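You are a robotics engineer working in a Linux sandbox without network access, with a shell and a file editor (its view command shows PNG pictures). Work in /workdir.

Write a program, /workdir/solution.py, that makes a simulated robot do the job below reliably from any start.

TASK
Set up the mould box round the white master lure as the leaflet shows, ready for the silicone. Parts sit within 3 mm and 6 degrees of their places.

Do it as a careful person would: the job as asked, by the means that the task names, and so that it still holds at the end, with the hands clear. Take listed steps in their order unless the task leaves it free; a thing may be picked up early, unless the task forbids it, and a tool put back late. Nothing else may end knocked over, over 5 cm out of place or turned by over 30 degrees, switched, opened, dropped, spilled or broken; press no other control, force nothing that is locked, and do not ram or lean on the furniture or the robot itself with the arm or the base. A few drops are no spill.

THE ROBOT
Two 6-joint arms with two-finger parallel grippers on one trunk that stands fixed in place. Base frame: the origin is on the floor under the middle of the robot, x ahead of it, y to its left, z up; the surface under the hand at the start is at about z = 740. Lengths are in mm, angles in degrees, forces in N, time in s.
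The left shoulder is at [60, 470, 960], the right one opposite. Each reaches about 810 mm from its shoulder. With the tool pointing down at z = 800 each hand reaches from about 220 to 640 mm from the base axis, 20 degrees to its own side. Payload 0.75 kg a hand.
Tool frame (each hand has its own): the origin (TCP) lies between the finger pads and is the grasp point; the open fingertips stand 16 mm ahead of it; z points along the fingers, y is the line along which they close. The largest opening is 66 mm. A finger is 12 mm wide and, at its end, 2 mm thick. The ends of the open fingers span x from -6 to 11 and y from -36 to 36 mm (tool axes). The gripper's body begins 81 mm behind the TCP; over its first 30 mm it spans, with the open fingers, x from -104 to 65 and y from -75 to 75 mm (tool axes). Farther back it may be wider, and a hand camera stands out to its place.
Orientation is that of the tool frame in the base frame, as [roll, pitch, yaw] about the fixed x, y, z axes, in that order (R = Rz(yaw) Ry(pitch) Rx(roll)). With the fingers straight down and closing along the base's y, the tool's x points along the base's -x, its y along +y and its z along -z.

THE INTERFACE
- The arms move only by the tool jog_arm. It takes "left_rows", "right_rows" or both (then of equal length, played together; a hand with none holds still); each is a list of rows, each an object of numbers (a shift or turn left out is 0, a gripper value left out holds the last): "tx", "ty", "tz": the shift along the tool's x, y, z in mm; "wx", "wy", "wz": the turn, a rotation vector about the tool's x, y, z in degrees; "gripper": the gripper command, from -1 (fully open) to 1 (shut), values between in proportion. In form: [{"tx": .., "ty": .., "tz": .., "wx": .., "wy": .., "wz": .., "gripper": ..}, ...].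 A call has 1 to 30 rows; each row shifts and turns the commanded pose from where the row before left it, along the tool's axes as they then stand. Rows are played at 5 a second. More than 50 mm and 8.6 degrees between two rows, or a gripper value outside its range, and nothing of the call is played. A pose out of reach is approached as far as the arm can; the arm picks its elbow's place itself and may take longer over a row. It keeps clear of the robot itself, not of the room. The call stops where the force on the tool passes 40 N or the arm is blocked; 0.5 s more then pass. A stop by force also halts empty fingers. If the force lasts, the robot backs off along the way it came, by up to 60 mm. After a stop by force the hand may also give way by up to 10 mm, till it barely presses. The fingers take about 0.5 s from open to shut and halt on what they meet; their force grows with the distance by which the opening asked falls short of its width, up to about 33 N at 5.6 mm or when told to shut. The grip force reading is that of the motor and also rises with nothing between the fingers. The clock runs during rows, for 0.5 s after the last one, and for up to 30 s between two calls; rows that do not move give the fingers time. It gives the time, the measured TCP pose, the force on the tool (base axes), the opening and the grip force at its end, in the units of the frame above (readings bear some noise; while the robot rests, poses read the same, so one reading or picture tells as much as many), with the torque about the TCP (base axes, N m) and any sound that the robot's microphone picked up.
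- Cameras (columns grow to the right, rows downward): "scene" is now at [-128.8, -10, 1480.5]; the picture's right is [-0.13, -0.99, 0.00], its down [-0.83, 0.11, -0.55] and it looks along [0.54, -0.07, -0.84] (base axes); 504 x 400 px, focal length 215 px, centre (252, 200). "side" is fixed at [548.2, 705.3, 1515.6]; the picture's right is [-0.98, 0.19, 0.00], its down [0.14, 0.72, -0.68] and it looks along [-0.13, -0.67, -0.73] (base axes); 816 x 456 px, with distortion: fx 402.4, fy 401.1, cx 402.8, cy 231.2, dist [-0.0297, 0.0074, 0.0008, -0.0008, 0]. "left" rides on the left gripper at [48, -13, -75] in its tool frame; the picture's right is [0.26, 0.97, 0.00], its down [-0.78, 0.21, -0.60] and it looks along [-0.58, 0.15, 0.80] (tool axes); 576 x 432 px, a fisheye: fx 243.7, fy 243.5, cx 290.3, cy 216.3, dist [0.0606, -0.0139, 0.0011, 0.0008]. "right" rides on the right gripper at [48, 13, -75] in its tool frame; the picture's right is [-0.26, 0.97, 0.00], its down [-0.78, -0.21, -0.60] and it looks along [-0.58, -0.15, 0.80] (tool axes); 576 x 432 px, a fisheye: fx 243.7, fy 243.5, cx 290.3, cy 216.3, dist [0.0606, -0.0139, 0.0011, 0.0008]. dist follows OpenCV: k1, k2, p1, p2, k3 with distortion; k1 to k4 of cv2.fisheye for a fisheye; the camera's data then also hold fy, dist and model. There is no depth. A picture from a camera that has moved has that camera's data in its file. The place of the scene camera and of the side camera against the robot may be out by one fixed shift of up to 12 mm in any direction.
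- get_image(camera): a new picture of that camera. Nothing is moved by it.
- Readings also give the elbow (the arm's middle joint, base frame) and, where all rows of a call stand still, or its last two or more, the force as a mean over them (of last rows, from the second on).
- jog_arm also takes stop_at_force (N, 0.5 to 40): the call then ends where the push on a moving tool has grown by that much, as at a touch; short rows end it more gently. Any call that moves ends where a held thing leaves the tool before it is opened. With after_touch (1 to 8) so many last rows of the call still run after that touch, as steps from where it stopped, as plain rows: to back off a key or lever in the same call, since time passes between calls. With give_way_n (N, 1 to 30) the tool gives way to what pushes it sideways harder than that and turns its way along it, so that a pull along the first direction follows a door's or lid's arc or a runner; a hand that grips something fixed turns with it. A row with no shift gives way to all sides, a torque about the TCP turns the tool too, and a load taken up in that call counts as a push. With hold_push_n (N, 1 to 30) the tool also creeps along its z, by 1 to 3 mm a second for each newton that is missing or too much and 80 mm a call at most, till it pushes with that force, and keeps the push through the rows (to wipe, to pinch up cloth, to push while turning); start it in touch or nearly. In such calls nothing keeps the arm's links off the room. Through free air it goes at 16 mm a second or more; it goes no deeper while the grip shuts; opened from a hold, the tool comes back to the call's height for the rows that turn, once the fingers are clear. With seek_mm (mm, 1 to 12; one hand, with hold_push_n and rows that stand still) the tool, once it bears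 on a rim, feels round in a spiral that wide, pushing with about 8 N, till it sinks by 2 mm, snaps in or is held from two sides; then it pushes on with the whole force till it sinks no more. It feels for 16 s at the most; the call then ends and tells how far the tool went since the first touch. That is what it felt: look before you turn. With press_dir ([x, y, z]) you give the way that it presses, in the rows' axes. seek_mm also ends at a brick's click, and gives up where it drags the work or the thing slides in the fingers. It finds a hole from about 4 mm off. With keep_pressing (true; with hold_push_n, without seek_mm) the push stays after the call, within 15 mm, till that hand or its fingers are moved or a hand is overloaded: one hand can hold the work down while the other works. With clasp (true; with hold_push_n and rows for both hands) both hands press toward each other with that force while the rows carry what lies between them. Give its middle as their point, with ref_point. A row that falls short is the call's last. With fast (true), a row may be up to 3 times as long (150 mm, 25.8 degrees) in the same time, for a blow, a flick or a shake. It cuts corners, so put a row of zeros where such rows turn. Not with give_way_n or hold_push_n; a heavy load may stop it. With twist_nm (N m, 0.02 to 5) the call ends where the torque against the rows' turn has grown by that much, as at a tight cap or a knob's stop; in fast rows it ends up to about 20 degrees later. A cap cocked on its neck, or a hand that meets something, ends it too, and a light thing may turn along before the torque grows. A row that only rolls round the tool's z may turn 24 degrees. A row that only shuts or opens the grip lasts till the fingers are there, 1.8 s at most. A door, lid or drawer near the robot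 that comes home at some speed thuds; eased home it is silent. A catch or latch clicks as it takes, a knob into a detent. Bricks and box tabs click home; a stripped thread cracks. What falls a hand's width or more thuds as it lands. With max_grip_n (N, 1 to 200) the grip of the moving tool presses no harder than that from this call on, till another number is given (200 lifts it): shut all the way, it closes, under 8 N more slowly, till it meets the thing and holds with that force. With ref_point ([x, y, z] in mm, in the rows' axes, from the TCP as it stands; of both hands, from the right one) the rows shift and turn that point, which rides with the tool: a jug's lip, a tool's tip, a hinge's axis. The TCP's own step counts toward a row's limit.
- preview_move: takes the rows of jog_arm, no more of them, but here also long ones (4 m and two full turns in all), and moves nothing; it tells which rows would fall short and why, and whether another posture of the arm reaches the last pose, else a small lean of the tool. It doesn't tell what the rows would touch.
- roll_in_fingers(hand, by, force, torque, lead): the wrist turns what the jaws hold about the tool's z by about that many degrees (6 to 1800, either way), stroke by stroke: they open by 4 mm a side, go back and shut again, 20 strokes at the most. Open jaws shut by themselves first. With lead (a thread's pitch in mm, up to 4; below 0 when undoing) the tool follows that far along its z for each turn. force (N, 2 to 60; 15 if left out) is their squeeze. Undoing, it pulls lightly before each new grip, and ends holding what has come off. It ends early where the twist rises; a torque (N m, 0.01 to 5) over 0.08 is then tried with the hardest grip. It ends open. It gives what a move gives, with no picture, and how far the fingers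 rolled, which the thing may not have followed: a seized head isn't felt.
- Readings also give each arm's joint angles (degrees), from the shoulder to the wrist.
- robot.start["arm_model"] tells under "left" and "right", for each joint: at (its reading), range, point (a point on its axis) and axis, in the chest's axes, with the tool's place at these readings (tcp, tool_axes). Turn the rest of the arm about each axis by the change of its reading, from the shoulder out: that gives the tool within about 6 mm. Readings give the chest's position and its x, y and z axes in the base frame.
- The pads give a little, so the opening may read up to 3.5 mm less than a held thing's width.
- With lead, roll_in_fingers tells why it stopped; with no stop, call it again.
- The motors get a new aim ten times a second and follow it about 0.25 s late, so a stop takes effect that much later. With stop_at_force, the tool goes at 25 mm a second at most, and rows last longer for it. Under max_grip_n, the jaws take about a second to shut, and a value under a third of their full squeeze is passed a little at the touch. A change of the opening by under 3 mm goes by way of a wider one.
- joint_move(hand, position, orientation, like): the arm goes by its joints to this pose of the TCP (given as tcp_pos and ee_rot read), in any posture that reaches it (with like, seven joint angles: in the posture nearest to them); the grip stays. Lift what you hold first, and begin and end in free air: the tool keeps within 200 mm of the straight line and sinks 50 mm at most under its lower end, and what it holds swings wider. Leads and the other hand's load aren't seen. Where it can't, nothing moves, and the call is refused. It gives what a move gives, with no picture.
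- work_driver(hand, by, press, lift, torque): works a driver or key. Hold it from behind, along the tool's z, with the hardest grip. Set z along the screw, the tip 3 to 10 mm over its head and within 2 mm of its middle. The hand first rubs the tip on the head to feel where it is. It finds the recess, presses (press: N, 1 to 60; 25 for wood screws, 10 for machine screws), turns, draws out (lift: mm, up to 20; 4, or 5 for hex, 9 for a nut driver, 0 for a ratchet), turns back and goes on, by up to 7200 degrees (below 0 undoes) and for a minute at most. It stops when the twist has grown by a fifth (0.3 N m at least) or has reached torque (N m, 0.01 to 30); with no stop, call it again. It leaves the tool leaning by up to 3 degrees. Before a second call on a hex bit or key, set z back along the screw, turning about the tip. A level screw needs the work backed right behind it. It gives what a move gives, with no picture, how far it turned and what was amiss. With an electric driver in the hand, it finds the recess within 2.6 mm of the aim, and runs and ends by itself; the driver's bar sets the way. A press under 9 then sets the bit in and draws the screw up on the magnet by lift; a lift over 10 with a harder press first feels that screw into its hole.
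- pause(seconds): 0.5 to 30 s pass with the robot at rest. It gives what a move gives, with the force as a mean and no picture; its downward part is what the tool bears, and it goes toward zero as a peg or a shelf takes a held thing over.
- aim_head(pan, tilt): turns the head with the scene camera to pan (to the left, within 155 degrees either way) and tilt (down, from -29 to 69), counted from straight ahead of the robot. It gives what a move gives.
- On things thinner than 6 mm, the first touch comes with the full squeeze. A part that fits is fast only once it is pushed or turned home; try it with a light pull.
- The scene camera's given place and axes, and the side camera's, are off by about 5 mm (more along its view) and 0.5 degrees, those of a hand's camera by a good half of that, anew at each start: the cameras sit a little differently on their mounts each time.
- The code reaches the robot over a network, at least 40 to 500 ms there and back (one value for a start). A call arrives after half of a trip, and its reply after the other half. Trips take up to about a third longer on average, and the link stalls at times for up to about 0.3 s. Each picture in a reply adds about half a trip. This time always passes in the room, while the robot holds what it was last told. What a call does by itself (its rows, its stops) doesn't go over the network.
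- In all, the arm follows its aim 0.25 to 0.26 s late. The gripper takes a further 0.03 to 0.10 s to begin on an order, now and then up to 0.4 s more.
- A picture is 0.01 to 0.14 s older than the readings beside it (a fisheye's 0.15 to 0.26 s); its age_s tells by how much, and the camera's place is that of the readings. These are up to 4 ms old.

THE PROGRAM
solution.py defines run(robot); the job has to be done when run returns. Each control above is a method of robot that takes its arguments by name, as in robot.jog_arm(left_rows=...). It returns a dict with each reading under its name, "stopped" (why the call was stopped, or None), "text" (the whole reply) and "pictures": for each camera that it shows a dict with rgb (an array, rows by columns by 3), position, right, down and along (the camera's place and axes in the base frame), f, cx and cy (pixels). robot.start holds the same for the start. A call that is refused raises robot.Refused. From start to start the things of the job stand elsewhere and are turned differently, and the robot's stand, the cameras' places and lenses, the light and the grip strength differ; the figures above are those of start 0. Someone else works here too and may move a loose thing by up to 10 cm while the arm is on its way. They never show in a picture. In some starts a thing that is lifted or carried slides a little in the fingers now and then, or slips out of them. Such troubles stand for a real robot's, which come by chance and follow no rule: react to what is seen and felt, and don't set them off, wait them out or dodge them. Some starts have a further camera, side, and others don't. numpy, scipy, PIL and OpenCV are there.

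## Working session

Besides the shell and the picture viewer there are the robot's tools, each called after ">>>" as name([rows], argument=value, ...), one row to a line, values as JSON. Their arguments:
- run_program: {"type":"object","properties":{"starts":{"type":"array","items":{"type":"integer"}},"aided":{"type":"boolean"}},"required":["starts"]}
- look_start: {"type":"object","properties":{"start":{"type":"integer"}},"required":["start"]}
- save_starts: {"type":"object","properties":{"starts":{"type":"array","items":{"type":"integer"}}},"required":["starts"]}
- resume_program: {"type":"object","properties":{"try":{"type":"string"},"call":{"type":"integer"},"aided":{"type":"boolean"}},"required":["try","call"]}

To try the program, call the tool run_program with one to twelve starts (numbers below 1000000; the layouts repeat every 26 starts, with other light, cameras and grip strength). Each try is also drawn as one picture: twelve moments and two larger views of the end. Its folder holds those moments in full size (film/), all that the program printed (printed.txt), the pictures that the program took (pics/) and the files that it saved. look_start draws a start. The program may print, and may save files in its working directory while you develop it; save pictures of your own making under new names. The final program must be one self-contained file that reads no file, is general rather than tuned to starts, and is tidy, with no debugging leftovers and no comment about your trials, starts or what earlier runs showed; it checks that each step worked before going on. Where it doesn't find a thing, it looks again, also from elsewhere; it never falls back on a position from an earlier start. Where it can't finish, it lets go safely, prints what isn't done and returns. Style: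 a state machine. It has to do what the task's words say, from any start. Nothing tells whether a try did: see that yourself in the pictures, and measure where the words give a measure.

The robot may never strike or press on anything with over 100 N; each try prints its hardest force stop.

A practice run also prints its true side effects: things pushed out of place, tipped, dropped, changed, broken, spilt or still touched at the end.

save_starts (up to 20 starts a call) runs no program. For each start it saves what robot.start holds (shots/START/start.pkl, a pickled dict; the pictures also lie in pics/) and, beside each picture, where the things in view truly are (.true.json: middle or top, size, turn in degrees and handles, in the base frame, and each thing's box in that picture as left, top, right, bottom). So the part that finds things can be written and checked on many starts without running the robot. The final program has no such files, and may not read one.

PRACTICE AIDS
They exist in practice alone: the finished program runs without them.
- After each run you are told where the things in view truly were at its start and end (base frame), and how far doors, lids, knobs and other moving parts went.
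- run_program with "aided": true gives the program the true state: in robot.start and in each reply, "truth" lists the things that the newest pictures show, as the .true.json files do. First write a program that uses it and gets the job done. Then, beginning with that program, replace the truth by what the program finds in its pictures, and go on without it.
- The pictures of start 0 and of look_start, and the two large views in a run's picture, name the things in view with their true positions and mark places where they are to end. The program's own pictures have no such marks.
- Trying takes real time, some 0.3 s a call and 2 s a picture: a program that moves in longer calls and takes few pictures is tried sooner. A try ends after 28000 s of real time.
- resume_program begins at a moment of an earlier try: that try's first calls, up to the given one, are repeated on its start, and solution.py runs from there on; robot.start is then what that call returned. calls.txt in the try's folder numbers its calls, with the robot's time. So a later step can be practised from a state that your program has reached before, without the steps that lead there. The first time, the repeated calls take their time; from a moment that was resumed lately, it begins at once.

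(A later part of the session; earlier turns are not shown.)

```bash
cd /workdir && cat parts/10_math.py parts/20_shapes.py parts/25_parts.py
```

```text
import collections
import copy
import enum
import itertools

import cv2
import numpy as np
from scipy.ndimage import gaussian_filter1d
from scipy.optimize import linear_sum_assignment
from scipy.spatial import ConvexHull
from scipy.spatial.distance import cdist
from scipy.spatial.transform import Rotation

cv2.setNumThreads(1)
RNG = np.random.default_rng(0)

# ---------------------------------------------------------------- poses (mm, degrees)

X, Y, Z = np.eye(3)
FLAT = np.array([1, 1, 0, 0, 0, 1])
norm = np.linalg.norm


def unit(v):
    return v / (norm(v, axis=-1, keepdims=True) + 1e-12)


def rot(w):
    return cv2.Rodrigues(np.radians(np.asarray(w, float)))[0]


def rx(a):
    return rot(X * a)


def ry(a):
    return rot(Y * a)


def rz(a):
    return rot(Z * a)


def rotvec(R):
    return np.degrees(Rotation.from_matrix(R).as_rotvec())


def pose(R=None, p=(0, 0, 0)):
    T = np.eye(4)
    if R is not None:
        T[:3, :3] = R
    T[:3, 3] = p
    return T


def shift(*p):
    return pose(None, np.hstack(p))


def inv(T):
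    return pose(T[:3, :3].T, -T[:3, :3].T @ T[:3, 3])


def apply(T, points):
    return np.asarray(points, float) @ T[:3, :3].T + T[:3, 3]


def step(d):
    """The pose that shifts by d[:3] and turns by d[3:]."""
    return pose(rot(d[3:]), d[:3])


def gap(A, B):
    """The step that leads from pose A to pose B, in A's axes."""
    D = inv(A) @ B
    return np.r_[D[:3, 3], rotvec(D[:3, :3])]


def nudge(T, d):
    """T shifted and turned about its own origin, along the base's axes."""
    return pose(rot(d[3:]) @ T[:3, :3], T[:3, 3] + d[:3])


def heading(v):
    return np.degrees(np.arctan2(v[1], v[0]))


def angle(a, b):
    return np.degrees(np.arccos(np.clip(unit(a) @ unit(b), -1, 1)))


def wrap(a):
    return (a + 180.) % 360. - 180.


def ramp(x, low, high):
    return np.clip((x - low) / (high - low), 0, 1)


def turn_onto(a, b):
    """The least rotation that takes direction a to direction b."""
    return rot(unit(np.cross(a, b)) * angle(a, b))


# ---------------------------------------------------------------- the arms' kinematics

HANDS = {'left': -1, 'right': 1}
DOWN = np.diag([-1., 1, -1])
UPPER_ARM, ELBOW_BEND, FOREARM, WRIST_TO_TCP = 305.85, 11.225, 300., 199.75


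def shoulder(hand):
    return np.array([60., -470. * HANDS[hand], 960.])


def links(hand, q):
    """The tool's pose, each joint's axis, and a point on each axis."""
    s, base = HANDS[hand], shoulder(hand)
    waist = rz(s * q[0])
    fore = waist @ ry(q[1] + q[2])
    rolled = fore @ rz(s * q[3])
    R = rolled @ ry(q[4]) @ rz(s * q[5])
    elbow = base + waist @ ry(q[1] + ELBOW_BEND)[:, 2] * UPPER_ARM
    wrist = elbow + fore[:, 2] * FOREARM
    axes = np.array([s * Z, waist[:, 1], waist[:, 1], s * fore[:, 2], rolled[:, 1], s * R[:, 2]])
    return pose(R, wrist + R[:, 2] * WRIST_TO_TCP), axes, np.array([base, base, elbow, wrist, wrist, wrist])


def forward(hand, q):
    return links(hand, q)[0]


def inverse(hand, T):
    """Joint angles for one tool pose or a stack of them; the elbow is straight where a pose is out of reach."""
    s = HANDS[hand]
    w = T[..., :3, 3] - T[..., :3, 2] * WRIST_TO_TCP - shoulder(hand)
    c = np.clip(((w * w).sum(-1) - UPPER_ARM ** 2 - FOREARM ** 2) / (2 * UPPER_ARM * FOREARM), -1, 1)
    bend, waist = np.arccos(c), np.arctan2(w[..., 1], w[..., 0])
    lean = (np.arctan2(np.hypot(w[..., 0], w[..., 1]), w[..., 2])
            - np.arctan2(FOREARM * np.sin(bend), UPPER_ARM + FOREARM * c))
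    across = np.stack([-np.sin(waist), np.cos(waist), 0 * waist], -1)
    fore = np.stack([np.cos(waist) * np.sin(lean + bend), np.sin(waist) * np.sin(lean + bend), np.cos(lean + bend)], -1)
    M = np.stack([np.cross(across, fore), across, fore], -2) @ T[..., :3, :3]
    q = np.stack([s * waist, lean, bend, s * np.arctan2(M[..., 1, 2], M[..., 0, 2]),
                  np.arccos(np.clip(M[..., 2, 2], -1, 1)), s * np.arctan2(M[..., 2, 1], -M[..., 2, 0])], -1)
    return np.degrees(q) + (0, -ELBOW_BEND, ELBOW_BEND, 0, 0, 0)


def strain(q, slack=0.):
    """How awkward postures are; infinite beyond the joints' ranges, at full stretch or with a straight wrist."""
    waist, lean, elbow, roll, pitch, spin = np.moveaxis(q, -1, 0)
    fold = 110 + 8 * np.cos(np.radians(spin))
    room = np.min([115 - np.abs(waist), 68.8 - lean, elbow - 23, 150 - elbow, 125 - np.abs(roll), pitch - 18, fold - pitch,
                   166 - np.abs(spin)], 0)
    cost = (np.maximum([(48 - elbow) / 18, (40 - pitch) / 18, (lean - 64) / 3], 0) ** 2).sum(0) + .3 * (spin / 170) ** 4
    return np.where(room + slack > 0, cost, np.inf)


def gravity_load(hand, q):
    """The torque (N m) that the arm's own weight puts on each joint."""
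    T, axes, points = links(hand, q)
    masses = ((1, .8, .3 * points[1] + .7 * points[2]), (2, .75, .4 * points[2] + .6 * points[3]),
              (5, .75, apply(T, (-20, 0, -100))))
    load = np.zeros(6)
    for last, mass, at in masses:
        load[:last + 1] += (np.cross(at - points, -9.81e-3 * mass * Z) * axes).sum(1)[:last + 1]
    return load


# ---------------------------------------------------------------- shapes

class Solid:
    """A convex piece of a shape."""

    def __init__(self, points):
        hull = ConvexHull(np.asarray(points, float))
        self.planes = np.unique(hull.equations.round(4), axis=0)
        self.points = hull.points[hull.vertices]
        self.middle = (self.points.min(0) + self.points.max(0)) / 2
        self.radius = norm(self.points - self.middle, axis=1).max()

    def distance(self, points):
        return (points @ self.planes[:, :3].T + self.planes[:, 3]).max(-1)

    def hides(self, eye, points, grow=0.):
        """Which of the points lie behind this solid as seen from the eye."""
        hidden = np.zeros(len(points), bool)
        near = norm(np.cross(unit(points - eye), self.middle - eye), axis=1) < self.radius + 3 * abs(grow)
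        if near.any():
            a = self.planes[:, :3] @ eye + self.planes[:, 3] - grow
            b = points[near] @ self.planes[:, :3].T + self.planes[:, 3] - grow
            t = a / (a - b + 1e-12)
            enter = np.where(a > 0, np.where(b < 0, t, 9), 0).max(1)
            hidden[near] = enter < np.where((a <= 0) & (b > 0), t, 1).min(1)
        return hidden


def block(xs, ys, zs):
    return Solid(list(itertools.product(xs, ys, zs)))


def rectangle(x, y, at=(0, 0)):
    return np.array([(x, -y), (x, y), (-x, y), (-x, -y)], float) + at


def circle(radius, at=(0, 0), count=16):
    a = np.arange(count) * 2 * np.pi / count
    return radius * np.c_[np.cos(a), np.sin(a)] + at


def crease(a, b, face, other, spacing=2.5):
    """Samples along an edge: point, direction and the normals of the faces that meet there."""
    a, b = np.asarray(a, float), np.asarray(b, float)
    count = max(1, int(round(norm(b - a) / spacing)))
    along = (np.arange(count)[:, None] + .5) / count
    return np.hstack([a + along * (b - a), np.tile(np.r_[unit(b - a), face, other], (count, 1))])


def rim(outline, z, face=Z, spacing=2.5):
    """The creases round an anticlockwise outline; a clockwise one is the rim of a hole."""
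    ends = np.c_[outline, np.full(len(outline), z)]
    return np.vstack([crease(a, b, face, unit(np.cross(b - a, Z)), spacing) for a, b in zip(ends, np.roll(ends, -1, 0))])


def prism(outline, low, high, spacing=2.5, upright_spacing=2.5):
    outline = np.asarray(outline, float)
    sides = unit(np.cross(np.c_[np.roll(outline, -1, 0) - outline, np.zeros(len(outline))], Z))
    upright = [crease((*p, low), (*p, high), a, b, upright_spacing)
               for p, a, b in zip(outline, sides, np.roll(sides, 1, 0)) if np.cross(b, a)[2] > .5]
    return np.vstack([rim(outline, high, Z, spacing), rim(outline, low, -Z, spacing), *upright])


def rounded(creases, by):
    """The creases drawn in as far as rounded edges seem to be."""
    face, other = creases[:, 6:9], creases[:, 9:]
    return np.hstack([creases[:, :3] - by * (face + other) / (1 + (face * other).sum(1, keepdims=True)), creases[:, 3:]])


def apply_to_creases(T, creases):
    return np.hstack([apply(T, creases[:, :3]), (creases[:, 3:].reshape(-1, 3) @ T[:3, :3].T).reshape(-1, 9)])


def polyhedron(points, spacing=1.5):
    """The creases of the convex body round the points."""
    hull = ConvexHull(points)
    faces = hull.equations[:, :3]
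    return np.vstack([crease(*hull.points[np.delete(hull.simplices[i], k)], faces[i], faces[j], spacing)
                      for i, around in enumerate(hull.neighbors) for k, j in enumerate(around)
                      if i < j and faces[i] @ faces[j] < .9999])


def skin_of(rings):
    """Pairs of neighbouring points, each with its normal, on the smooth body through a stack of closed rings."""
    normals = unit(np.cross(np.roll(rings, -1, 1) - np.roll(rings, 1, 1), np.gradient(rings, axis=0)))
    grid = np.dstack([rings, normals])
    return np.vstack([np.dstack([grid, np.roll(grid, 1, 1)]).reshape(-1, 12),
                      np.dstack([grid[1:, ::4], grid[:-1, ::4]]).reshape(-1, 12)])


class Shape:
    """What a thing looks like and the room it takes: creases, a smooth skin, convex solids."""

    def __init__(self, solids, creases=(), skin=()):
        self.solids = solids
        self.creases = np.vstack([np.zeros((0, 12)), *creases])
        self.skin = np.vstack([np.zeros((0, 12)), *skin])
        self.corners = np.vstack([s.points for s in solids])
        self.radius = norm(self.corners, axis=1).max()

    def hides(self, eye, points, grow=0.):
        return np.any([s.hides(eye, points, grow) for s in self.solids], 0)

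    def outline(self, eye):
        """Points and directions of the edges seen from the eye, and which of them border the background."""
        c = self.creases
        sight = unit(eye - c[:, :3])
        front = np.c_[(sight * c[:, 6:9]).sum(1), (sight * c[:, 9:]).sum(1)]
        sharp = (c[:, 6:9] * c[:, 9:]).sum(1) < .6
        seen = (front.max(1) > .02) & (sharp | (front.min(1) < 0) | (c[:, 6:9] == c[:, 9:]).all(1))
        a, b = (((eye - self.skin[:, i:i + 3]) * self.skin[:, i + 3:i + 6]).sum(1) for i in (0, 6))
        grazed = a * b < 0
        share = (a[grazed] / (a - b)[grazed])[:, None]
        contour = self.skin[grazed, :6] * (1 - share) + self.skin[grazed, 6:] * share
        points = np.vstack([c[seen, :3], contour[:, :3]])
        outward = np.vstack([c[seen, 6:9] + c[seen, 9:], contour[:, 3:]])
        along = np.vstack([c[seen, 3:6], unit(np.cross(eye - contour[:, :3], contour[:, 3:]))])
        along[(np.cross(along, points - eye) * outward).sum(1) < 0] *= -1
        border = np.r_[front[seen].min(1) < 0, np.ones(grazed.sum(), bool)]
        clear = ~self.hides(eye, points, -.5)
        return points[clear], along[clear], border[clear]


def finger_solids(side):
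    """One finger, with the inner face of its tip at y = 0."""
    blade = [(-1.2, 0, 16), (9, 0, 16), (-1.2, 1.5, 16), (9.4, 1.5, 16),
             (-27, 7, -57.5), (20, 5.4, -39.5), (21, 24.5, -41.5), (-8, 28, -59.5), (20, 7.5, -59.5)]
    knuckle = [(x, y, z) for x, z in circle(10.5, (17.5, -51), 12) for y in (7, 28.5)]
    root = list(itertools.product((-22, 19.5), (7.3, 29), (-57.5, -82)))
    return [Solid(np.array(points) * (1, side, 1)) for points in (blade, knuckle, root)]


FINGERS = {side: Shape(finger_solids(side)) for side in (1, -1)}
TIP, CAMERA_AT = np.array([4., 0, 16]), np.array([48.2, 12.8, -74.5])
HAND_BODY = Shape([block((-32, 32), (-78, 78), (-112, -80)), block((-106, 0), (-26, 26), (-140, -90)),
                   block((-46, 46), (-46, 46), (-300, -100)), block((32, 68), (-31, 31), (-106, -70))])


def at_tip(d):
    """A step about the point between the fingertips, in the tool's axes."""
    return shift(TIP) @ step(d) @ shift(-TIP)


def finger_poses(tool, opening):
    return [(FINGERS[side], tool @ shift(0, side * opening / 2, 0)) for side in (1, -1)]


def finger_outline(opening):
    """The finger edges that stand out against the background in the hand's own camera."""
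    lines = []
    for side in (1, -1):
        edges = [((-2.94, .52, 10.5), (-24.7, 6.48, -51.5)), ((9.83, 1.55, 12.5), (16.85, 16.64, -22.5))]
        lines += [crease(*((np.array(e) + (0, opening / 2, 0)) * (1, side, 1)), X, X, 1.5) for e in edges]
    return Shape([block((0, 1), (0, 1), (90, 91))], lines)


# ---------------------------------------------------------------- the parts, each about its own middle

TABLE, BOARD = 740., 749.
PLATE_TOP, RECESS_DEPTH, SOCKET_DEPTH = 11.25, 2.3, 11.
SOCKETS = [(x, y) for x in (103, -103) for y in (32, -32)]
BED_TOP, HOLE_DEPTH, POCKET_DEPTH, LURE_RISE = 8., 8.5, 6., 1.1
BED_RISE = 2 * BED_TOP - RECESS_DEPTH
HOLES = [(x, y) for x in (-79, 66.2) for y in (19, -19)]
CAVITY_X = [-84.5, -83, -80, -76, -70, -62, -54, -45, -35, -25, -12, 0, 15, 30, 45, 58, 62, 65]
CAVITY_LEFT = [1.2, 3.5, 7.2, 9.9, 12.3, 14.7, 16.6, 18.6, 20.6, 21.2, 20.1, 18.4, 15.2, 11.8, 8.5, 5.5, 4.2, 1.8]
CAVITY_RIGHT = [-.8, -2.8, -5.5, -7.8, -11, -14.4, -16.4, -17.1, -17.5, -17.6, -17.2, -16.8, -14.6, -12, -9.6, -7.1, -5.4, -2.4]
# The lure's cross-sections: x, the middle in y, half the width, half the height.
LURE_SECTIONS = np.array([
    [-74.4, -73, -70, -65, -58, -48, -36, -22, -8, 8, 25, 42, 56, 65.7, 71.1, 74],
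    [-1.8, -1.4, -.8, -.7, -1.3, -1.8, -1, .1, -.1, -.8, -1.7, -2.4, -2.6, -2.5, -2.2, -1.9],
    [1, 2.9, 5.8, 8.7, 11.7, 14.8, 16.8, 18.4, 18, 16.7, 13.2, 9.5, 7.3, 5.5, 4.1, 1.3],
    [1, 2.5, 4.2, 5.7, 7, 8.2, 8.8, 9.4, 9.1, 8.4, 7.1, 5.5, 4.2, 3.2, 2.2, .7]])


def plate_shape():
    top, floor = PLATE_TOP, PLATE_TOP - RECESS_DEPTH
    solids = [block((-135, 135), (-60, 60), (-top, top - SOCKET_DEPTH)), block((-92.5, 92.5), (-29.5, 29.5), (0, floor)),
              block((-100.5, 100.5), (-21.5, 21.5), (0, floor))]
    creases = [prism(rectangle(135, 60), -top, top, 4)]
    for s in (1, -1):
        solids += [block((-135, 135), (s * 42.5, s * 60), (0, top)), block((s * 113.5, s * 135), (-60, 60), (0, top)),
                   block((-92.5, 92.5), (s * 29.5, s * 60), (0, top)), block((s * 100.5, s * 135), (-21.5, 21.5), (0, top))]
        for a, b, inward in (((-90, 29.5), (90, 29.5), -Y), ((100.5, -20), (100.5, 20), -X)):
            a, b = s * np.array(a), s * np.array(b)
            creases += [crease((*a, floor), (*b, floor), s * inward, s * inward, 4),
                        crease((*a, top), (*b, top), -s * inward, -s * inward, 4)]
    for x, y in SOCKETS:
        edge = rim(rectangle(10.5, 10.5, (x, y))[::-1], top)
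        creases.append(edge[(np.abs(edge[:, 0]) > 100.5) | (np.abs(edge[:, 1]) > 29.5)])
    return Shape(solids, creases)


def bed_shape():
    corner = [(100, 21), (92.1, 21), (92.1, 29)]
    half = [(x, -y) for x, y in corner[::-1]] + corner
    cavity = list(zip(CAVITY_X, CAVITY_LEFT)) + list(zip(CAVITY_X, CAVITY_RIGHT))[::-1]
    pocket = [(69.2, 4.7), (98.5, 10.6), (98.5, -10.6), (69.2, -4.7)]
    holes = [cavity, pocket] + [circle(5, at)[::-1] for at in HOLES]
    return Shape([block((-100, 100), (-21, 21), (-8, 8)), block((-92.1, 92.1), (-29, 29), (-8, 8))],
                 [prism(half + [(-x, -y) for x, y in half], -8, 8, 3)] + [rim(np.array(h), BED_TOP, Z, 3) for h in holes])


def lure_shape():
    """The lure as it lies on level ground, its tail a little down."""
    x, a = np.r_[-74.4, -74, np.arange(-73, 74, 2), 73.7, 74], np.arange(24) * np.pi / 12
    middle, width, height = (np.interp(x, LURE_SECTIONS[0], row)[:, None] for row in LURE_SECTIONS[1:])
    bulge = 1 + .07 * np.sin(2 * a) ** 2
    rings = np.stack([x[:, None] + 0 * a, middle + width * np.cos(a) * bulge, height * np.sin(a) * bulge], -1) @ ry(2).T
    return Shape([Solid(rings[i:j:4, ::3].reshape(-1, 3) * (1, .92, .92)) for i, j in ((1, 46), (45, 78))],
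                 skin=[skin_of(rings)])


def wedge_shape():
    points = np.array([(x, side * y, z - 9.5) for side in (1, -1) for x, y, z in (
        (-14.2, 3.8, 0), (14, 10.1, 0), (-14.2, 3.8, 9.9), (14, 10.1, 12.4), (-13.1, 2.8, 14.4), (12.3, 8, 18.8))])
    return Shape([Solid(points)], [polyhedron(points)])


def peg_shape():
    def ring(radius, z):
        return np.c_[circle(radius), np.full(16, z)]
    shoulder_rim = rim(circle(4.45), 8.6)
    shoulder_rim[:, 6:9] = unit(shoulder_rim[:, 9:] + .7 * Z)
    return Shape([Solid(np.vstack([ring(4.1, -10.5), ring(4.4, 8.6), ring(2.7, 10.7)]))],
                 [rim(circle(4.15), -10.5, -Z), shoulder_rim, rim(circle(2.7), 10.7)],
                 [skin_of(np.array([ring(4.1 + .25 * k, -10 + 18 * k) for k in np.linspace(0, 1, 13)]))])


def post_shape():
    side = [(9.85, -9.85), (9.85, -3.2), (5.4, -3.2), (5.4, 3.2), (9.85, 3.2)]
    outline = [(rz(90 * k) @ (x, y, 0))[:2] for k in range(4) for x, y in side]
    bars = [block((s * 3.2, s * 9.85), (t * 3.2, t * 9.85), (-31, 31)) for s in (1, -1) for t in (1, -1)]
    return Shape([block((-5.4, 5.4), (-5.4, 5.4), (-31, 31))] + bars, [rounded(prism(outline, -31, 31, 1.5, 4), .2)])


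def wall_shape(half):
    points = np.array([(s * x, t * y, z) for s in (1, -1) for t in (1, -1) for z in (25, -25)
                       for x, y in ((half - 1.3, 2.3), (half, 1.3))])
    return Shape([Solid(points)], [rounded(polyhedron(points, 2.5), .17)])


def board_shape(fittings):
    """A wooden board, its top at z = 0, with blocks (x, y, half length, half width, height) on it."""
    boxes = [((0, 0, 145, 120), -9, 0)] + [(f[:4], 0, f[4]) for f in fittings]
    return Shape([block((x - a, x + a), (y - b, y + b), (low, high)) for (x, y, a, b), low, high in boxes],
                 [prism(rectangle(a, b, (x, y)), low, high, 4) for (x, y, a, b), low, high in boxes])


PLATE, BED = plate_shape(), bed_shape()
LURE, WEDGE, PEG, POST = lure_shape(), wedge_shape(), peg_shape(), post_shape()
LONG_WALL, SHORT_WALL = wall_shape(97.1), wall_shape(26.1)
PARTS_BOARD = board_shape([(100, 0, 15, 90, 7)])
WALLS_BOARD = board_shape([(-85, 0, 21, 105, 7)] + [(x + side * 7, end * y, 4, 15, 12) for side in (1, -1) for end in (1, -1)
                                                    for x, y in ((-15, 55), (50, 60), (115, 60))])
LANDMARKS = {'plate': PLATE, 'parts board': PARTS_BOARD, 'walls board': WALLS_BOARD}
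RACK = [(kind, pose(rz(-90), (x, y, 28))) for kind, x, y in (
    ('short wall', -15, 55), ('short wall', -15, -55), ('long wall', 50, 0), ('long wall', 115, 0))]
```

```bash
cd /workdir && cat parts/30_vision.py parts/40_scene.py
```

```text
# ---------------------------------------------------------------- pictures

class View:
    """A picture with its lens and the camera's pose in the base frame."""

    def __init__(self, picture):
        self.rgb = np.ascontiguousarray(picture['rgb'][..., :3])
        self.focal = np.array([picture['f'], picture.get('fy', picture['f'])])
        self.centre = np.array([picture['cx'], picture['cy']])
        self.fisheye = picture.get('model') == 'fisheye'
        self.dist = np.array(picture.get('dist', np.zeros(4)), float)[:4] * (1, 1, self.fisheye, self.fisheye)
        u, _, vt = np.linalg.svd(np.column_stack([picture['right'], picture['down'], picture['along']]))
        self.pose = pose(u @ vt, picture['position'])
        self.tone = np.log(cv2.GaussianBlur(self.rgb.astype(np.float32), (0, 0), .7) + 40)
        self.arm, self.joints, self.opening, self.mount = None, None, 0., np.eye(4)

    def _stretch(self, t):
        return 1 + np.polyval([*self.dist[::-1], 0], t * t)

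    def image_of(self, points):
        """Pixels of points in the camera's own frame."""
        r = np.hypot(points[..., 0], points[..., 1]) + 1e-9
        t = np.arctan2(r, points[..., 2])
        t = np.minimum(t, 1.5) if self.fisheye else np.tan(np.minimum(t, 1.2))
        return points[..., :2] * (t * self._stretch(t) / r)[..., None] * self.focal + self.centre

    def project(self, points):
        return self.image_of(apply(inv(self.pose), points))

    def rays(self, pixels):
        x = (np.asarray(pixels, float) - self.centre) / self.focal
        t = r = norm(x, axis=-1) + 1e-9
        for _ in range(6):
            t = r / self._stretch(t)
        t = t if self.fisheye else np.arctan(t)
        return np.concatenate([x * (np.sin(t) / r)[..., None], np.cos(t)[..., None]], -1) @ self.pose[:3, :3].T

    def on_plane(self, pixels, z):
        rays = self.rays(pixels)
        return self.eye + rays * ((z - self.eye[2]) / np.minimum(rays[..., 2], -1e-3))[..., None]

    @property
    def eye(self):
        return self.pose[:3, 3]

    @property
    def tool(self):
        return self.pose @ inv(self.mount)

    def colours(self, pixels):
        """Redness, yellowness and lightness at the pixels, as logarithms."""
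        red, green, blue = np.moveaxis(np.log(np.exp(sample(self.tone, pixels)) - 30), -1, 0)
        return np.stack([red - green, green - blue, blue], -1)

    def framed(self, pixels, margin=4):
        height, width = self.rgb.shape[:2]
        inside = ((pixels >= margin) & (pixels < (width - 1 - margin, height - 1 - margin))).all(-1)
        return inside & (norm(pixels - self.centre, axis=-1) < (1.15 * self.focal[0] - margin if self.fisheye else 1e4))

    def sees(self, points, blockers=(), grow=1.2):
        """Which points are in the picture and hidden neither by the fingers nor by the blockers."""
        seen = self.framed(self.project(points))
        for shape, T in [*(finger_poses(self.tool, self.opening) if self.arm else ()), *blockers]:
            if seen.any():
                local = inv(T)
                seen[seen] = ~shape.hides(apply(local, self.eye), apply(local, points[seen]), grow)
        return seen


def sample(image, pixels):
    pixels = pixels.astype(np.float32)
    return cv2.remap(image, pixels[..., 0], pixels[..., 1], cv2.INTER_LINEAR, borderMode=cv2.BORDER_REPLICATE)


class Edges:
    """The edges that a shape at pose T shows in a view, and how they shift with that pose."""

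    def __init__(self, view, shape, T, blockers=(), most=500):
        points, along, border = shape.outline(apply(inv(T), view.eye))
        keep = np.flatnonzero(view.sees(apply(T, points), blockers))
        keep = keep[np.linspace(0, len(keep) - 1, min(most, len(keep))).astype(int)]
        points, along, M = points[keep], along[keep], inv(view.pose) @ T
        self.view, self.points, self.border, self.count = view, points, border[keep], len(keep)
        self.pixels = view.image_of(apply(M, points))
        slopes = np.stack([view.image_of(apply(M, points + .01 * e)) - self.pixels for e in np.eye(3)], -1) / .01
        self.tangent = unit(np.einsum('nij,nj->ni', slopes, along))
        self.normal = self.tangent[:, ::-1] * (1, -1)
        moves = np.einsum('ni,nij->nj', self.normal, slopes)
        self.jacobian = np.hstack([moves, np.radians(np.cross(points, moves))])
        _, cell, crowd = np.unique((self.pixels // 2.5) @ (1, 1e4), return_inverse=True, return_counts=True)
        self.share = 1 / crowd[cell]

    def strength(self, reach):
        """How much the picture changes across each edge, at offsets of half a pixel up to the reach."""
        offsets = np.arange(-reach - 1, reach + 1.01, .5)
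        at = self.pixels[:, None] + offsets[:, None] * self.normal[:, None]
        tone = sum(sample(self.view.tone, at + k * self.tangent[:, None]) for k in (-1.3, 0, 1.3)) / 3
        slope = (tone[:, 4:] - tone[:, :-4]) / 2
        grey = slope.mean(2)
        return offsets[2:-2], np.sqrt(grey ** 2 + 4 * ((slope - grey[..., None]) ** 2).mean(2))

    def nearest(self, reach):
        """Offset and strength of the picture's edge nearest to each of the shape's."""
        offsets, E = self.strength(reach + 1)
        peak = (E[:, 1:-1] >= E[:, :-2]) & (E[:, 1:-1] > E[:, 2:])
        merit = peak * np.minimum(E[:, 1:-1], 2 * CLEAR_EDGE) * np.exp(-(offsets[1:-1] / reach) ** 2)
        k, i = merit.argmax(1) + 1, np.arange(self.count)
        a, b, c = E[i, k - 1], E[i, k], E[i, k + 1]
        return offsets[k] + .25 * (a - c) / np.minimum(a - 2 * b + c, -1e-6), b * (merit.max(1) > 0)


CLEAR_EDGE = .05


class Match:
    """A shape's pose as found in pictures, with how well it is pinned down and borne out."""

    def __init__(self, T, information=np.zeros((6, 6)), score=0., count=0):
        self.pose, self.information, self.score, self.count = T, information, score, count


def search(shape, T, views, spread, blockers=(), scales=(1, .5, .25), count=1500):
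    """Tries poses round T, spread as given (columns: one-sigma steps), for the one richest in edges."""
    for scale in scales:
        tries = RNG.normal(size=(count, spread.shape[1])) @ spread.T * scale * RNG.uniform(.3, 1.3, (count, 1))
        tries[0], merit, seen = 0, np.zeros(count), 0
        for view in views:
            edges = Edges(view, shape, T, blockers, 200)
            if edges.count:
                moved = tries @ edges.jacobian.T
                reach = int(min(45, np.percentile(np.abs(moved[:100]), 98) + 3))
                E = gaussian_filter1d(np.minimum(edges.strength(reach)[1] / (2 * CLEAR_EDGE), 1), max(1, reach / 6), 1)
                index = np.clip(np.round((moved + reach) * 2).astype(int), 0, E.shape[1] - 1)
                merit += E[np.arange(edges.count), index] @ edges.share
                seen += edges.share.sum()
        T = T @ step(tries[merit.argmax()])
    return Match(T, score=merit.max() / (seen + 10), count=seen)


def refine(shape, T, views, spread, blockers=(), reaches=(4, 3, 2, 2), anchor=None):
    """Draws the shape's edges onto the pictures' by robust least squares, within the spread."""
    held = np.zeros(spread.shape[1]) if anchor is None else np.linalg.lstsq(spread, gap(anchor, T), rcond=None)[0]
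    for reach in reaches:
        edges = [e for e in (Edges(view, shape, T, blockers) for view in views) if e.count]
        if sum(e.count for e in edges) < 8:
            return Match(T)
        offset, strength = np.hstack([e.nearest(reach) for e in edges])
        J, share = np.vstack([e.jacobian for e in edges]), np.hstack([e.share for e in edges])
        A, d = J @ spread, np.zeros(spread.shape[1])
        for _ in range(6):
            weight = share * np.minimum(strength / CLEAR_EDGE, 1) ** 2 / (1 + ((offset - A @ d) / (.3 * reach)) ** 2) ** 2
            d = np.linalg.solve(A.T @ (A * weight[:, None]) + np.eye(len(d)), A.T @ (weight * offset) - held)
        T, held = T @ step(spread @ d), held + d
    agrees = (np.abs(offset - A @ d) < .9) * np.minimum(strength / CLEAR_EDGE, 1)
    return Match(T, J.T @ (J * weight[:, None]), np.average(agrees, weights=share), len(agrees))


def locate(shape, T, views, spread, blockers=(), tries=1):
    matches = [refine(shape, search(shape, T, views, spread, blockers).pose, views, spread, blockers, anchor=T)
               for _ in range(tries)]
    return max(matches, key=lambda m: m.score)


def spread_about(T, frame, sigmas):
    """Steps of the pose T that shift it along, and turn it about, the axes of another frame."""
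    columns = [gap(T, frame @ step(np.eye(6)[i] * .01) @ inv(frame) @ T) * s / .01 for i, s in enumerate(sigmas) if s]
    return np.array(columns).T


def upright_spread(T, sigmas):
    return spread_about(T, shift(T[:3, 3]), sigmas)


# ---------------------------------------------------------------- kinds of part and how they are gripped

RISE = 45.
Pinch = collections.namedtuple('Pinch', 'at facings width cost tilts', defaults=[55])


class Kind:
    """A kind of part.

    rims: the heights over its seat at which it passes an edge; pinches: where and how it may be gripped;
    skews, rolls: the angles by which the fingers may be askew to it, about the vertical and about its length;
    drop: the height from which it may be left to settle; pitch: the angle at which it is fed in, one corner first;
    blind: the cost of a grip that shows the camera no end of it.
    """

    def __init__(self, name, shape, rims, symmetries, pinches, skews=(), rolls=(), drop=0, pitch=0, blind=0):
        self.name, self.shape, self.rims, self.drop, self.pitch, self.wall = name, shape, rims, drop, pitch, 'wall' in name
        self.skews, self.rolls = ([0] + [sign * a for a in angles for sign in (1, -1)] for angles in (skews, rolls))
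        self.rise = max(RISE, rims[0] + 14)
        self.symmetries = np.array([pose(R) for R in symmetries])
        cloud = np.vstack([shape.corners, shape.creases[::2, :3], shape.skin[::20, :3]])
        chosen = [0]
        while len(chosen) < 60:
            chosen.append(norm(cloud[:, None] - cloud[chosen], axis=2).min(1).argmax())
        self.cloud = cloud[chosen]
        choices = [(pinch, facing, tilt) for pinch in pinches for facing in pinch.facings
                   for tilt in range(-pinch.tilts, pinch.tilts + 1, 5)]
        self.grips = np.array([pose(facing @ ry(tilt) @ DOWN, pinch.at) @ shift(-TIP) for pinch, facing, tilt in choices])
        self.widths = np.array([pinch.width for pinch, _, _ in choices])
        sights = np.array([apply(inv(grip), self.cloud) for grip in self.grips]) - CAMERA_AT
        aside = np.degrees(np.arctan2(sights[..., 0], sights[..., 2])).max(1)
        self.grip_costs = np.array([pinch.cost for pinch, _, _ in choices]) + blind * ramp(aside, 4, 14)


def turns(count):
    return [rz(360 * i / count) for i in range(count)]


def wall_pinches(along_top, lying):
    """Grips on a wall's top edge, and across its face for when it lies flat."""
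    return ([Pinch((x, 0, z), turns(1), 4.6, abs(x) / 60 + (z - 10) / 10) for x in along_top for z in (10, 15)]
            + [Pinch((x, y, 0), [rx(90) @ R for R in turns(2)], 50, 6 - y, tilts) for x in lying for y, tilts in ((1.5, 10), (0, 35))])


ACROSS, ALONG, SKEWS = turns(2), turns(4)[1::2], (15, 30, 45)
BELLY_UP = [R @ ry(2) @ rx(180) @ ry(-2) for R in ACROSS]
KINDS = {kind.name: kind for kind in (
    Kind('bed', BED, [RECESS_DEPTH], turns(1), [Pinch((x, 0, -1), ACROSS, 58, abs(x) / 15) for x in (0, 15, -15, 35, -35)],
         rolls=(5, 10), drop=3),
    Kind('lure', LURE, [7], turns(1), [Pinch((x, 0, z), facings, width, abs(x + 18) / 12) for x, width in ((-12, 36), (-25, 37), (4, 34))
                                       for z, facings in ((-4, ACROSS), (4, BELLY_UP))], skews=SKEWS, drop=6, blind=1),
    Kind('wedge', WEDGE, [POCKET_DEPTH], turns(1), [Pinch((2, 0, 0), ACROSS, 17, 0), Pinch((0, 0, 0), ALONG, 28, 0)], skews=SKEWS[:2]),
    Kind('peg', PEG, [HOLE_DEPTH], turns(24), [Pinch((x, 0, 2), turns(1), 8.3, abs(x) / 4, 75) for x in (0, 1.5, -1.5)]),
    Kind('post', POST, [SOCKET_DEPTH + BED_RISE, SOCKET_DEPTH], turns(4) + [R @ rx(180) for R in turns(4)],
         [Pinch((0, 0, z), turns(1), 19.7, cost, 90) for z, cost in ((13, 0), (19, .3), (3, .8))] + [Pinch((0, 0, 0), [rx(90)], 62, 6, 90)],
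         skews=SKEWS),
    Kind('long wall', LONG_WALL, [62 - SOCKET_DEPTH, BED_RISE], turns(2), wall_pinches((-75, -60, -45, -20, 0, 20, 45), (0, 35, -35)),
         skews=SKEWS[:1], rolls=(4, 8), pitch=3.2, blind=3),
    Kind('short wall', SHORT_WALL, [62 - SOCKET_DEPTH, BED_RISE], turns(2), wall_pinches((0, 8, -8, 16, -16), (0, 14, -14)),
         skews=SKEWS[:1], pitch=10))}


class Part:
    """A part with its pose, the fixture that it moves with, and the place that it has been put in."""

    def __init__(self, kind, T, on=None):
        self.kind, self.pose, self.on, self.place = KINDS[kind], T, on, None


class Place:
    """Where a part belongs, in the frame of the plate or of the bed."""

    def __init__(self, kind, on, at, yaws=(0,)):
        self.kind, self.on, self.poses, self.part = KINDS[kind], on, [pose(rz(yaw), at) for yaw in yaws], None

    def outward(self, base):
        return unit(base[:3, :2] @ self.poses[0][:2, 3])


def places_in_order():
    """The leaflet's steps after the plate, each a list of places."""
    return [[Place('bed', 'plate', (0, 0, PLATE_TOP - RECESS_DEPTH + 8), (0, 180))],
            [Place('lure', 'bed', (-9.5, 2, BED_TOP + LURE_RISE))],
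            [Place('wedge', 'bed', (83.9, 0, BED_TOP - POCKET_DEPTH + 9.5))],
            [Place('peg', 'bed', (x, y, BED_TOP - HOLE_DEPTH + 10.5)) for x, y in HOLES],
            [Place('post', 'plate', (x, y, PLATE_TOP - SOCKET_DEPTH + 31)) for x, y in SOCKETS],
            [Place('long wall', 'plate', (0, y, PLATE_TOP + 25)) for y in (32, -32)],
            [Place('short wall', 'plate', (x, 0, PLATE_TOP + 25), (90,)) for x in (103, -103)]]


# ---------------------------------------------------------------- the table and what is in the way on it

def finger_cloud():
    points = np.vstack([polyhedron(solid.points, 5 if i == 0 else 12)[:, :3] for i, solid in enumerate(FINGERS[1].solids)])
    return np.vstack([FINGERS[1].solids[0].points, points[np.unique((points / 5).round(), axis=0, return_index=True)[1]]])


FINGER_CLOUD = finger_cloud()
HAND_BALLS = np.array([(x, y, -96, 16) for x in (-16, 16) for y in np.linspace(-62, 62, 7)]
                      + [(x, y, z, 18) for x, z in ((-88, -108), (-74, -122)) for y in (-8, 8)]
                      + [(-45, 0, -122, 24), (0, 0, -130, 42), (0, 0, -170, 42), (0, 0, -205, 46)], float)
FINGER_BALLS = np.array([(4, 1, 12, 6), (3.5, 2.5, 3, 8), (2.5, 5, -9, 10.5), (1, 9, -24, 15), (0, 14, -42, 21), (0, 18, -64, 25)])
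GUARD_BALLS = np.array([(0, 0, -40, 72), (-90, 0, -125, 38), (0, 0, -200, 46)], float)
LEAFLET_HALF, LEAFLET_LENGTH, LEAFLET_LEAN = 208., 290., 25.
LEAFLET = Shape([Solid([(x, y, z) for y in (-LEAFLET_HALF, LEAFLET_HALF)
                        for x, _, z in (0 * X, 220 * X, ry(LEAFLET_LEAN) @ Z * LEAFLET_LENGTH)])],
                [apply_to_creases(pose(ry(LEAFLET_LEAN - 90)), rim(rectangle(LEAFLET_LENGTH / 2, LEAFLET_HALF, (LEAFLET_LENGTH / 2, 0)), 0, Z, 6))])
TABLE_WIDTH, TABLE_CORNER = 1200., 180.
TABLE_OUTLINE = np.array([(0, 0), (560, 0), (560, TABLE_WIDTH), *circle(TABLE_CORNER, (TABLE_CORNER, TABLE_WIDTH - TABLE_CORNER), 24)[6:13]])
ROOM = Shape([Solid([(x * (1 + (x == 560)), y, z) for x, y in TABLE_OUTLINE for z in (-60, 0)]), block((-600, 1200), (-100, 0), (-60, 900))],
             [edge[None] for edge in rim(TABLE_OUTLINE, 0, Z, 8) if edge[0] < 559])
ROBOT = Shape([block((-600, 135), (-700, 700), (0, 865))])


def from_robot(tools):
    """How far the hand stays outside the zone that the robot keeps free round its own stand."""
    x, _, z = np.moveaxis(tools[..., :3, :3] @ GUARD_BALLS[:, :3].T + tools[..., :3, 3:], -2, 0)
    return (np.hypot(np.maximum(x - 160, 0), np.maximum(z - 850, 0)) - GUARD_BALLS[:, 3]).min(-1)


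def hand_balls(opening):
    """Middles and radii of balls that take in either hand, in its tool frame."""
    half = np.vstack([FINGER_BALLS + (0, opening / 2, 0, 0), (50, 13, -88, 18)])
    return np.vstack([HAND_BALLS, half, half * (1, -1, 1, 1)])


class Scene:
    """What is known to stand where."""

    def __init__(self):
        self.fixtures = {'robot': (ROBOT, np.eye(4))}
        self.parts, self.dropped = [], set()
        self.steps = places_in_order()

    @property
    def places(self):
        return sum(self.steps, [])

    def next_places(self):
        """The empty places of the first step that is not done."""
        return next(filter(None, ([place for place in places if not place.part] for places in self.steps)), [])

    def parts_of(self, kind):
        return [part for part in self.parts if part.kind is kind]

    def pose_of(self, fixture):
        return self.fixtures[fixture][1]

    def move(self, fixture, T):
        """Takes a fixture to a new pose, with the parts on it."""
        shape, old = self.fixtures[fixture]
        self.fixtures[fixture] = shape, T
        for part in self.parts:
            if part.on == fixture:
                part.pose = T @ inv(old) @ part.pose

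    def base_of(self, place):
        return self.pose_of('plate') if place.on == 'plate' else self.parts_of(KINDS['bed'])[0].pose

    def seats(self, place):
        return [self.base_of(place) @ T for T in place.poses]

    def assembly(self):
        """The plate and the upper edges of what is seated in it, as one shape, and the parts that went into that."""
        parts = [part for part in self.parts if part.place and part.place.on == 'plate']
        solids, creases = list(PLATE.solids), [PLATE.creases]
        for part in parts:
            T = inv(self.pose_of('plate')) @ part.pose
            edges = apply_to_creases(T, part.kind.shape.creases)
            solids += [Solid(apply(T, solid.points)) for solid in part.kind.shape.solids]
            creases.append(edges[edges[:, 2] > edges[:, 2].max() - 1])
        return Shape(solids, creases), parts

    def things(self, but=()):
        """Shape and pose of everything, leaving out the named fixtures and the given parts."""
        return ([thing for name, thing in self.fixtures.items() if name not in but]
                + [(part.kind.shape, part.pose) for part in self.parts if part not in but])


class Obstacles:
    """Convex solids in the base frame, for quick distances."""

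    def __init__(self, things):
        solids = [(solid, T) for shape, T in things for solid in shape.solids]
        self.planes = [solid.planes @ inv(T) for solid, T in solids]
        corners = [apply(T, solid.points) for solid, T in solids]
        self.low, self.high = np.array([c.min(0) for c in corners]), np.array([c.max(0) for c in corners])

    def distance(self, points, within=25.):
        """Each point's distance from the nearest solid, up to a limit."""
        found = np.full(len(points), within)
        for i in np.flatnonzero(((points.min(0) - within < self.high) & (points.max(0) + within > self.low)).all(1)):
            outside = np.maximum(self.low[i] - points, points - self.high[i]).max(1)
            near = outside < found
            if near.any():
                d = (points[near] @ self.planes[i][:, :3].T + self.planes[i][:, 3]).max(1)
                found[near] = np.minimum(found[near], np.maximum(d, outside[near]))
        return found

    def floor(self, points):
        """The height of the highest surface at each point's x and y."""
        found = np.zeros(len(points))
        for planes, low, high in zip(self.planes, self.low, self.high):
            inside = np.flatnonzero(((points[:, :2] > low[:2]) & (points[:, :2] < high[:2])).all(1))
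            if len(inside):
                up = planes[:, 2] > -1e-3
                z = -(points[inside, :2] @ planes[:, :2].T + planes[:, 3]) / np.where(up, np.maximum(planes[:, 2], 1e-3), planes[:, 2])
                top = z[:, up].min(1)
                found[inside] = np.maximum(found[inside], top * (top > z[:, ~up].max(1)))
        return found

    def from_fingers(self, tools, opening):
        points = np.vstack([(FINGER_CLOUD + (0, opening / 2, 0)) * (1, side, 1) for side in (1, -1)])
        return self.distance(np.vstack([apply(T, points) for T in tools])).min()

    def from_body(self, hand, tools):
        balls = np.vstack([HAND_BALLS, (50, 13 * HANDS[hand], -88, 18)])
        return (self.distance(np.vstack([apply(T, balls[:, :3]) for T in tools]), 70) - np.tile(balls[:, 3], len(tools))).min()
```

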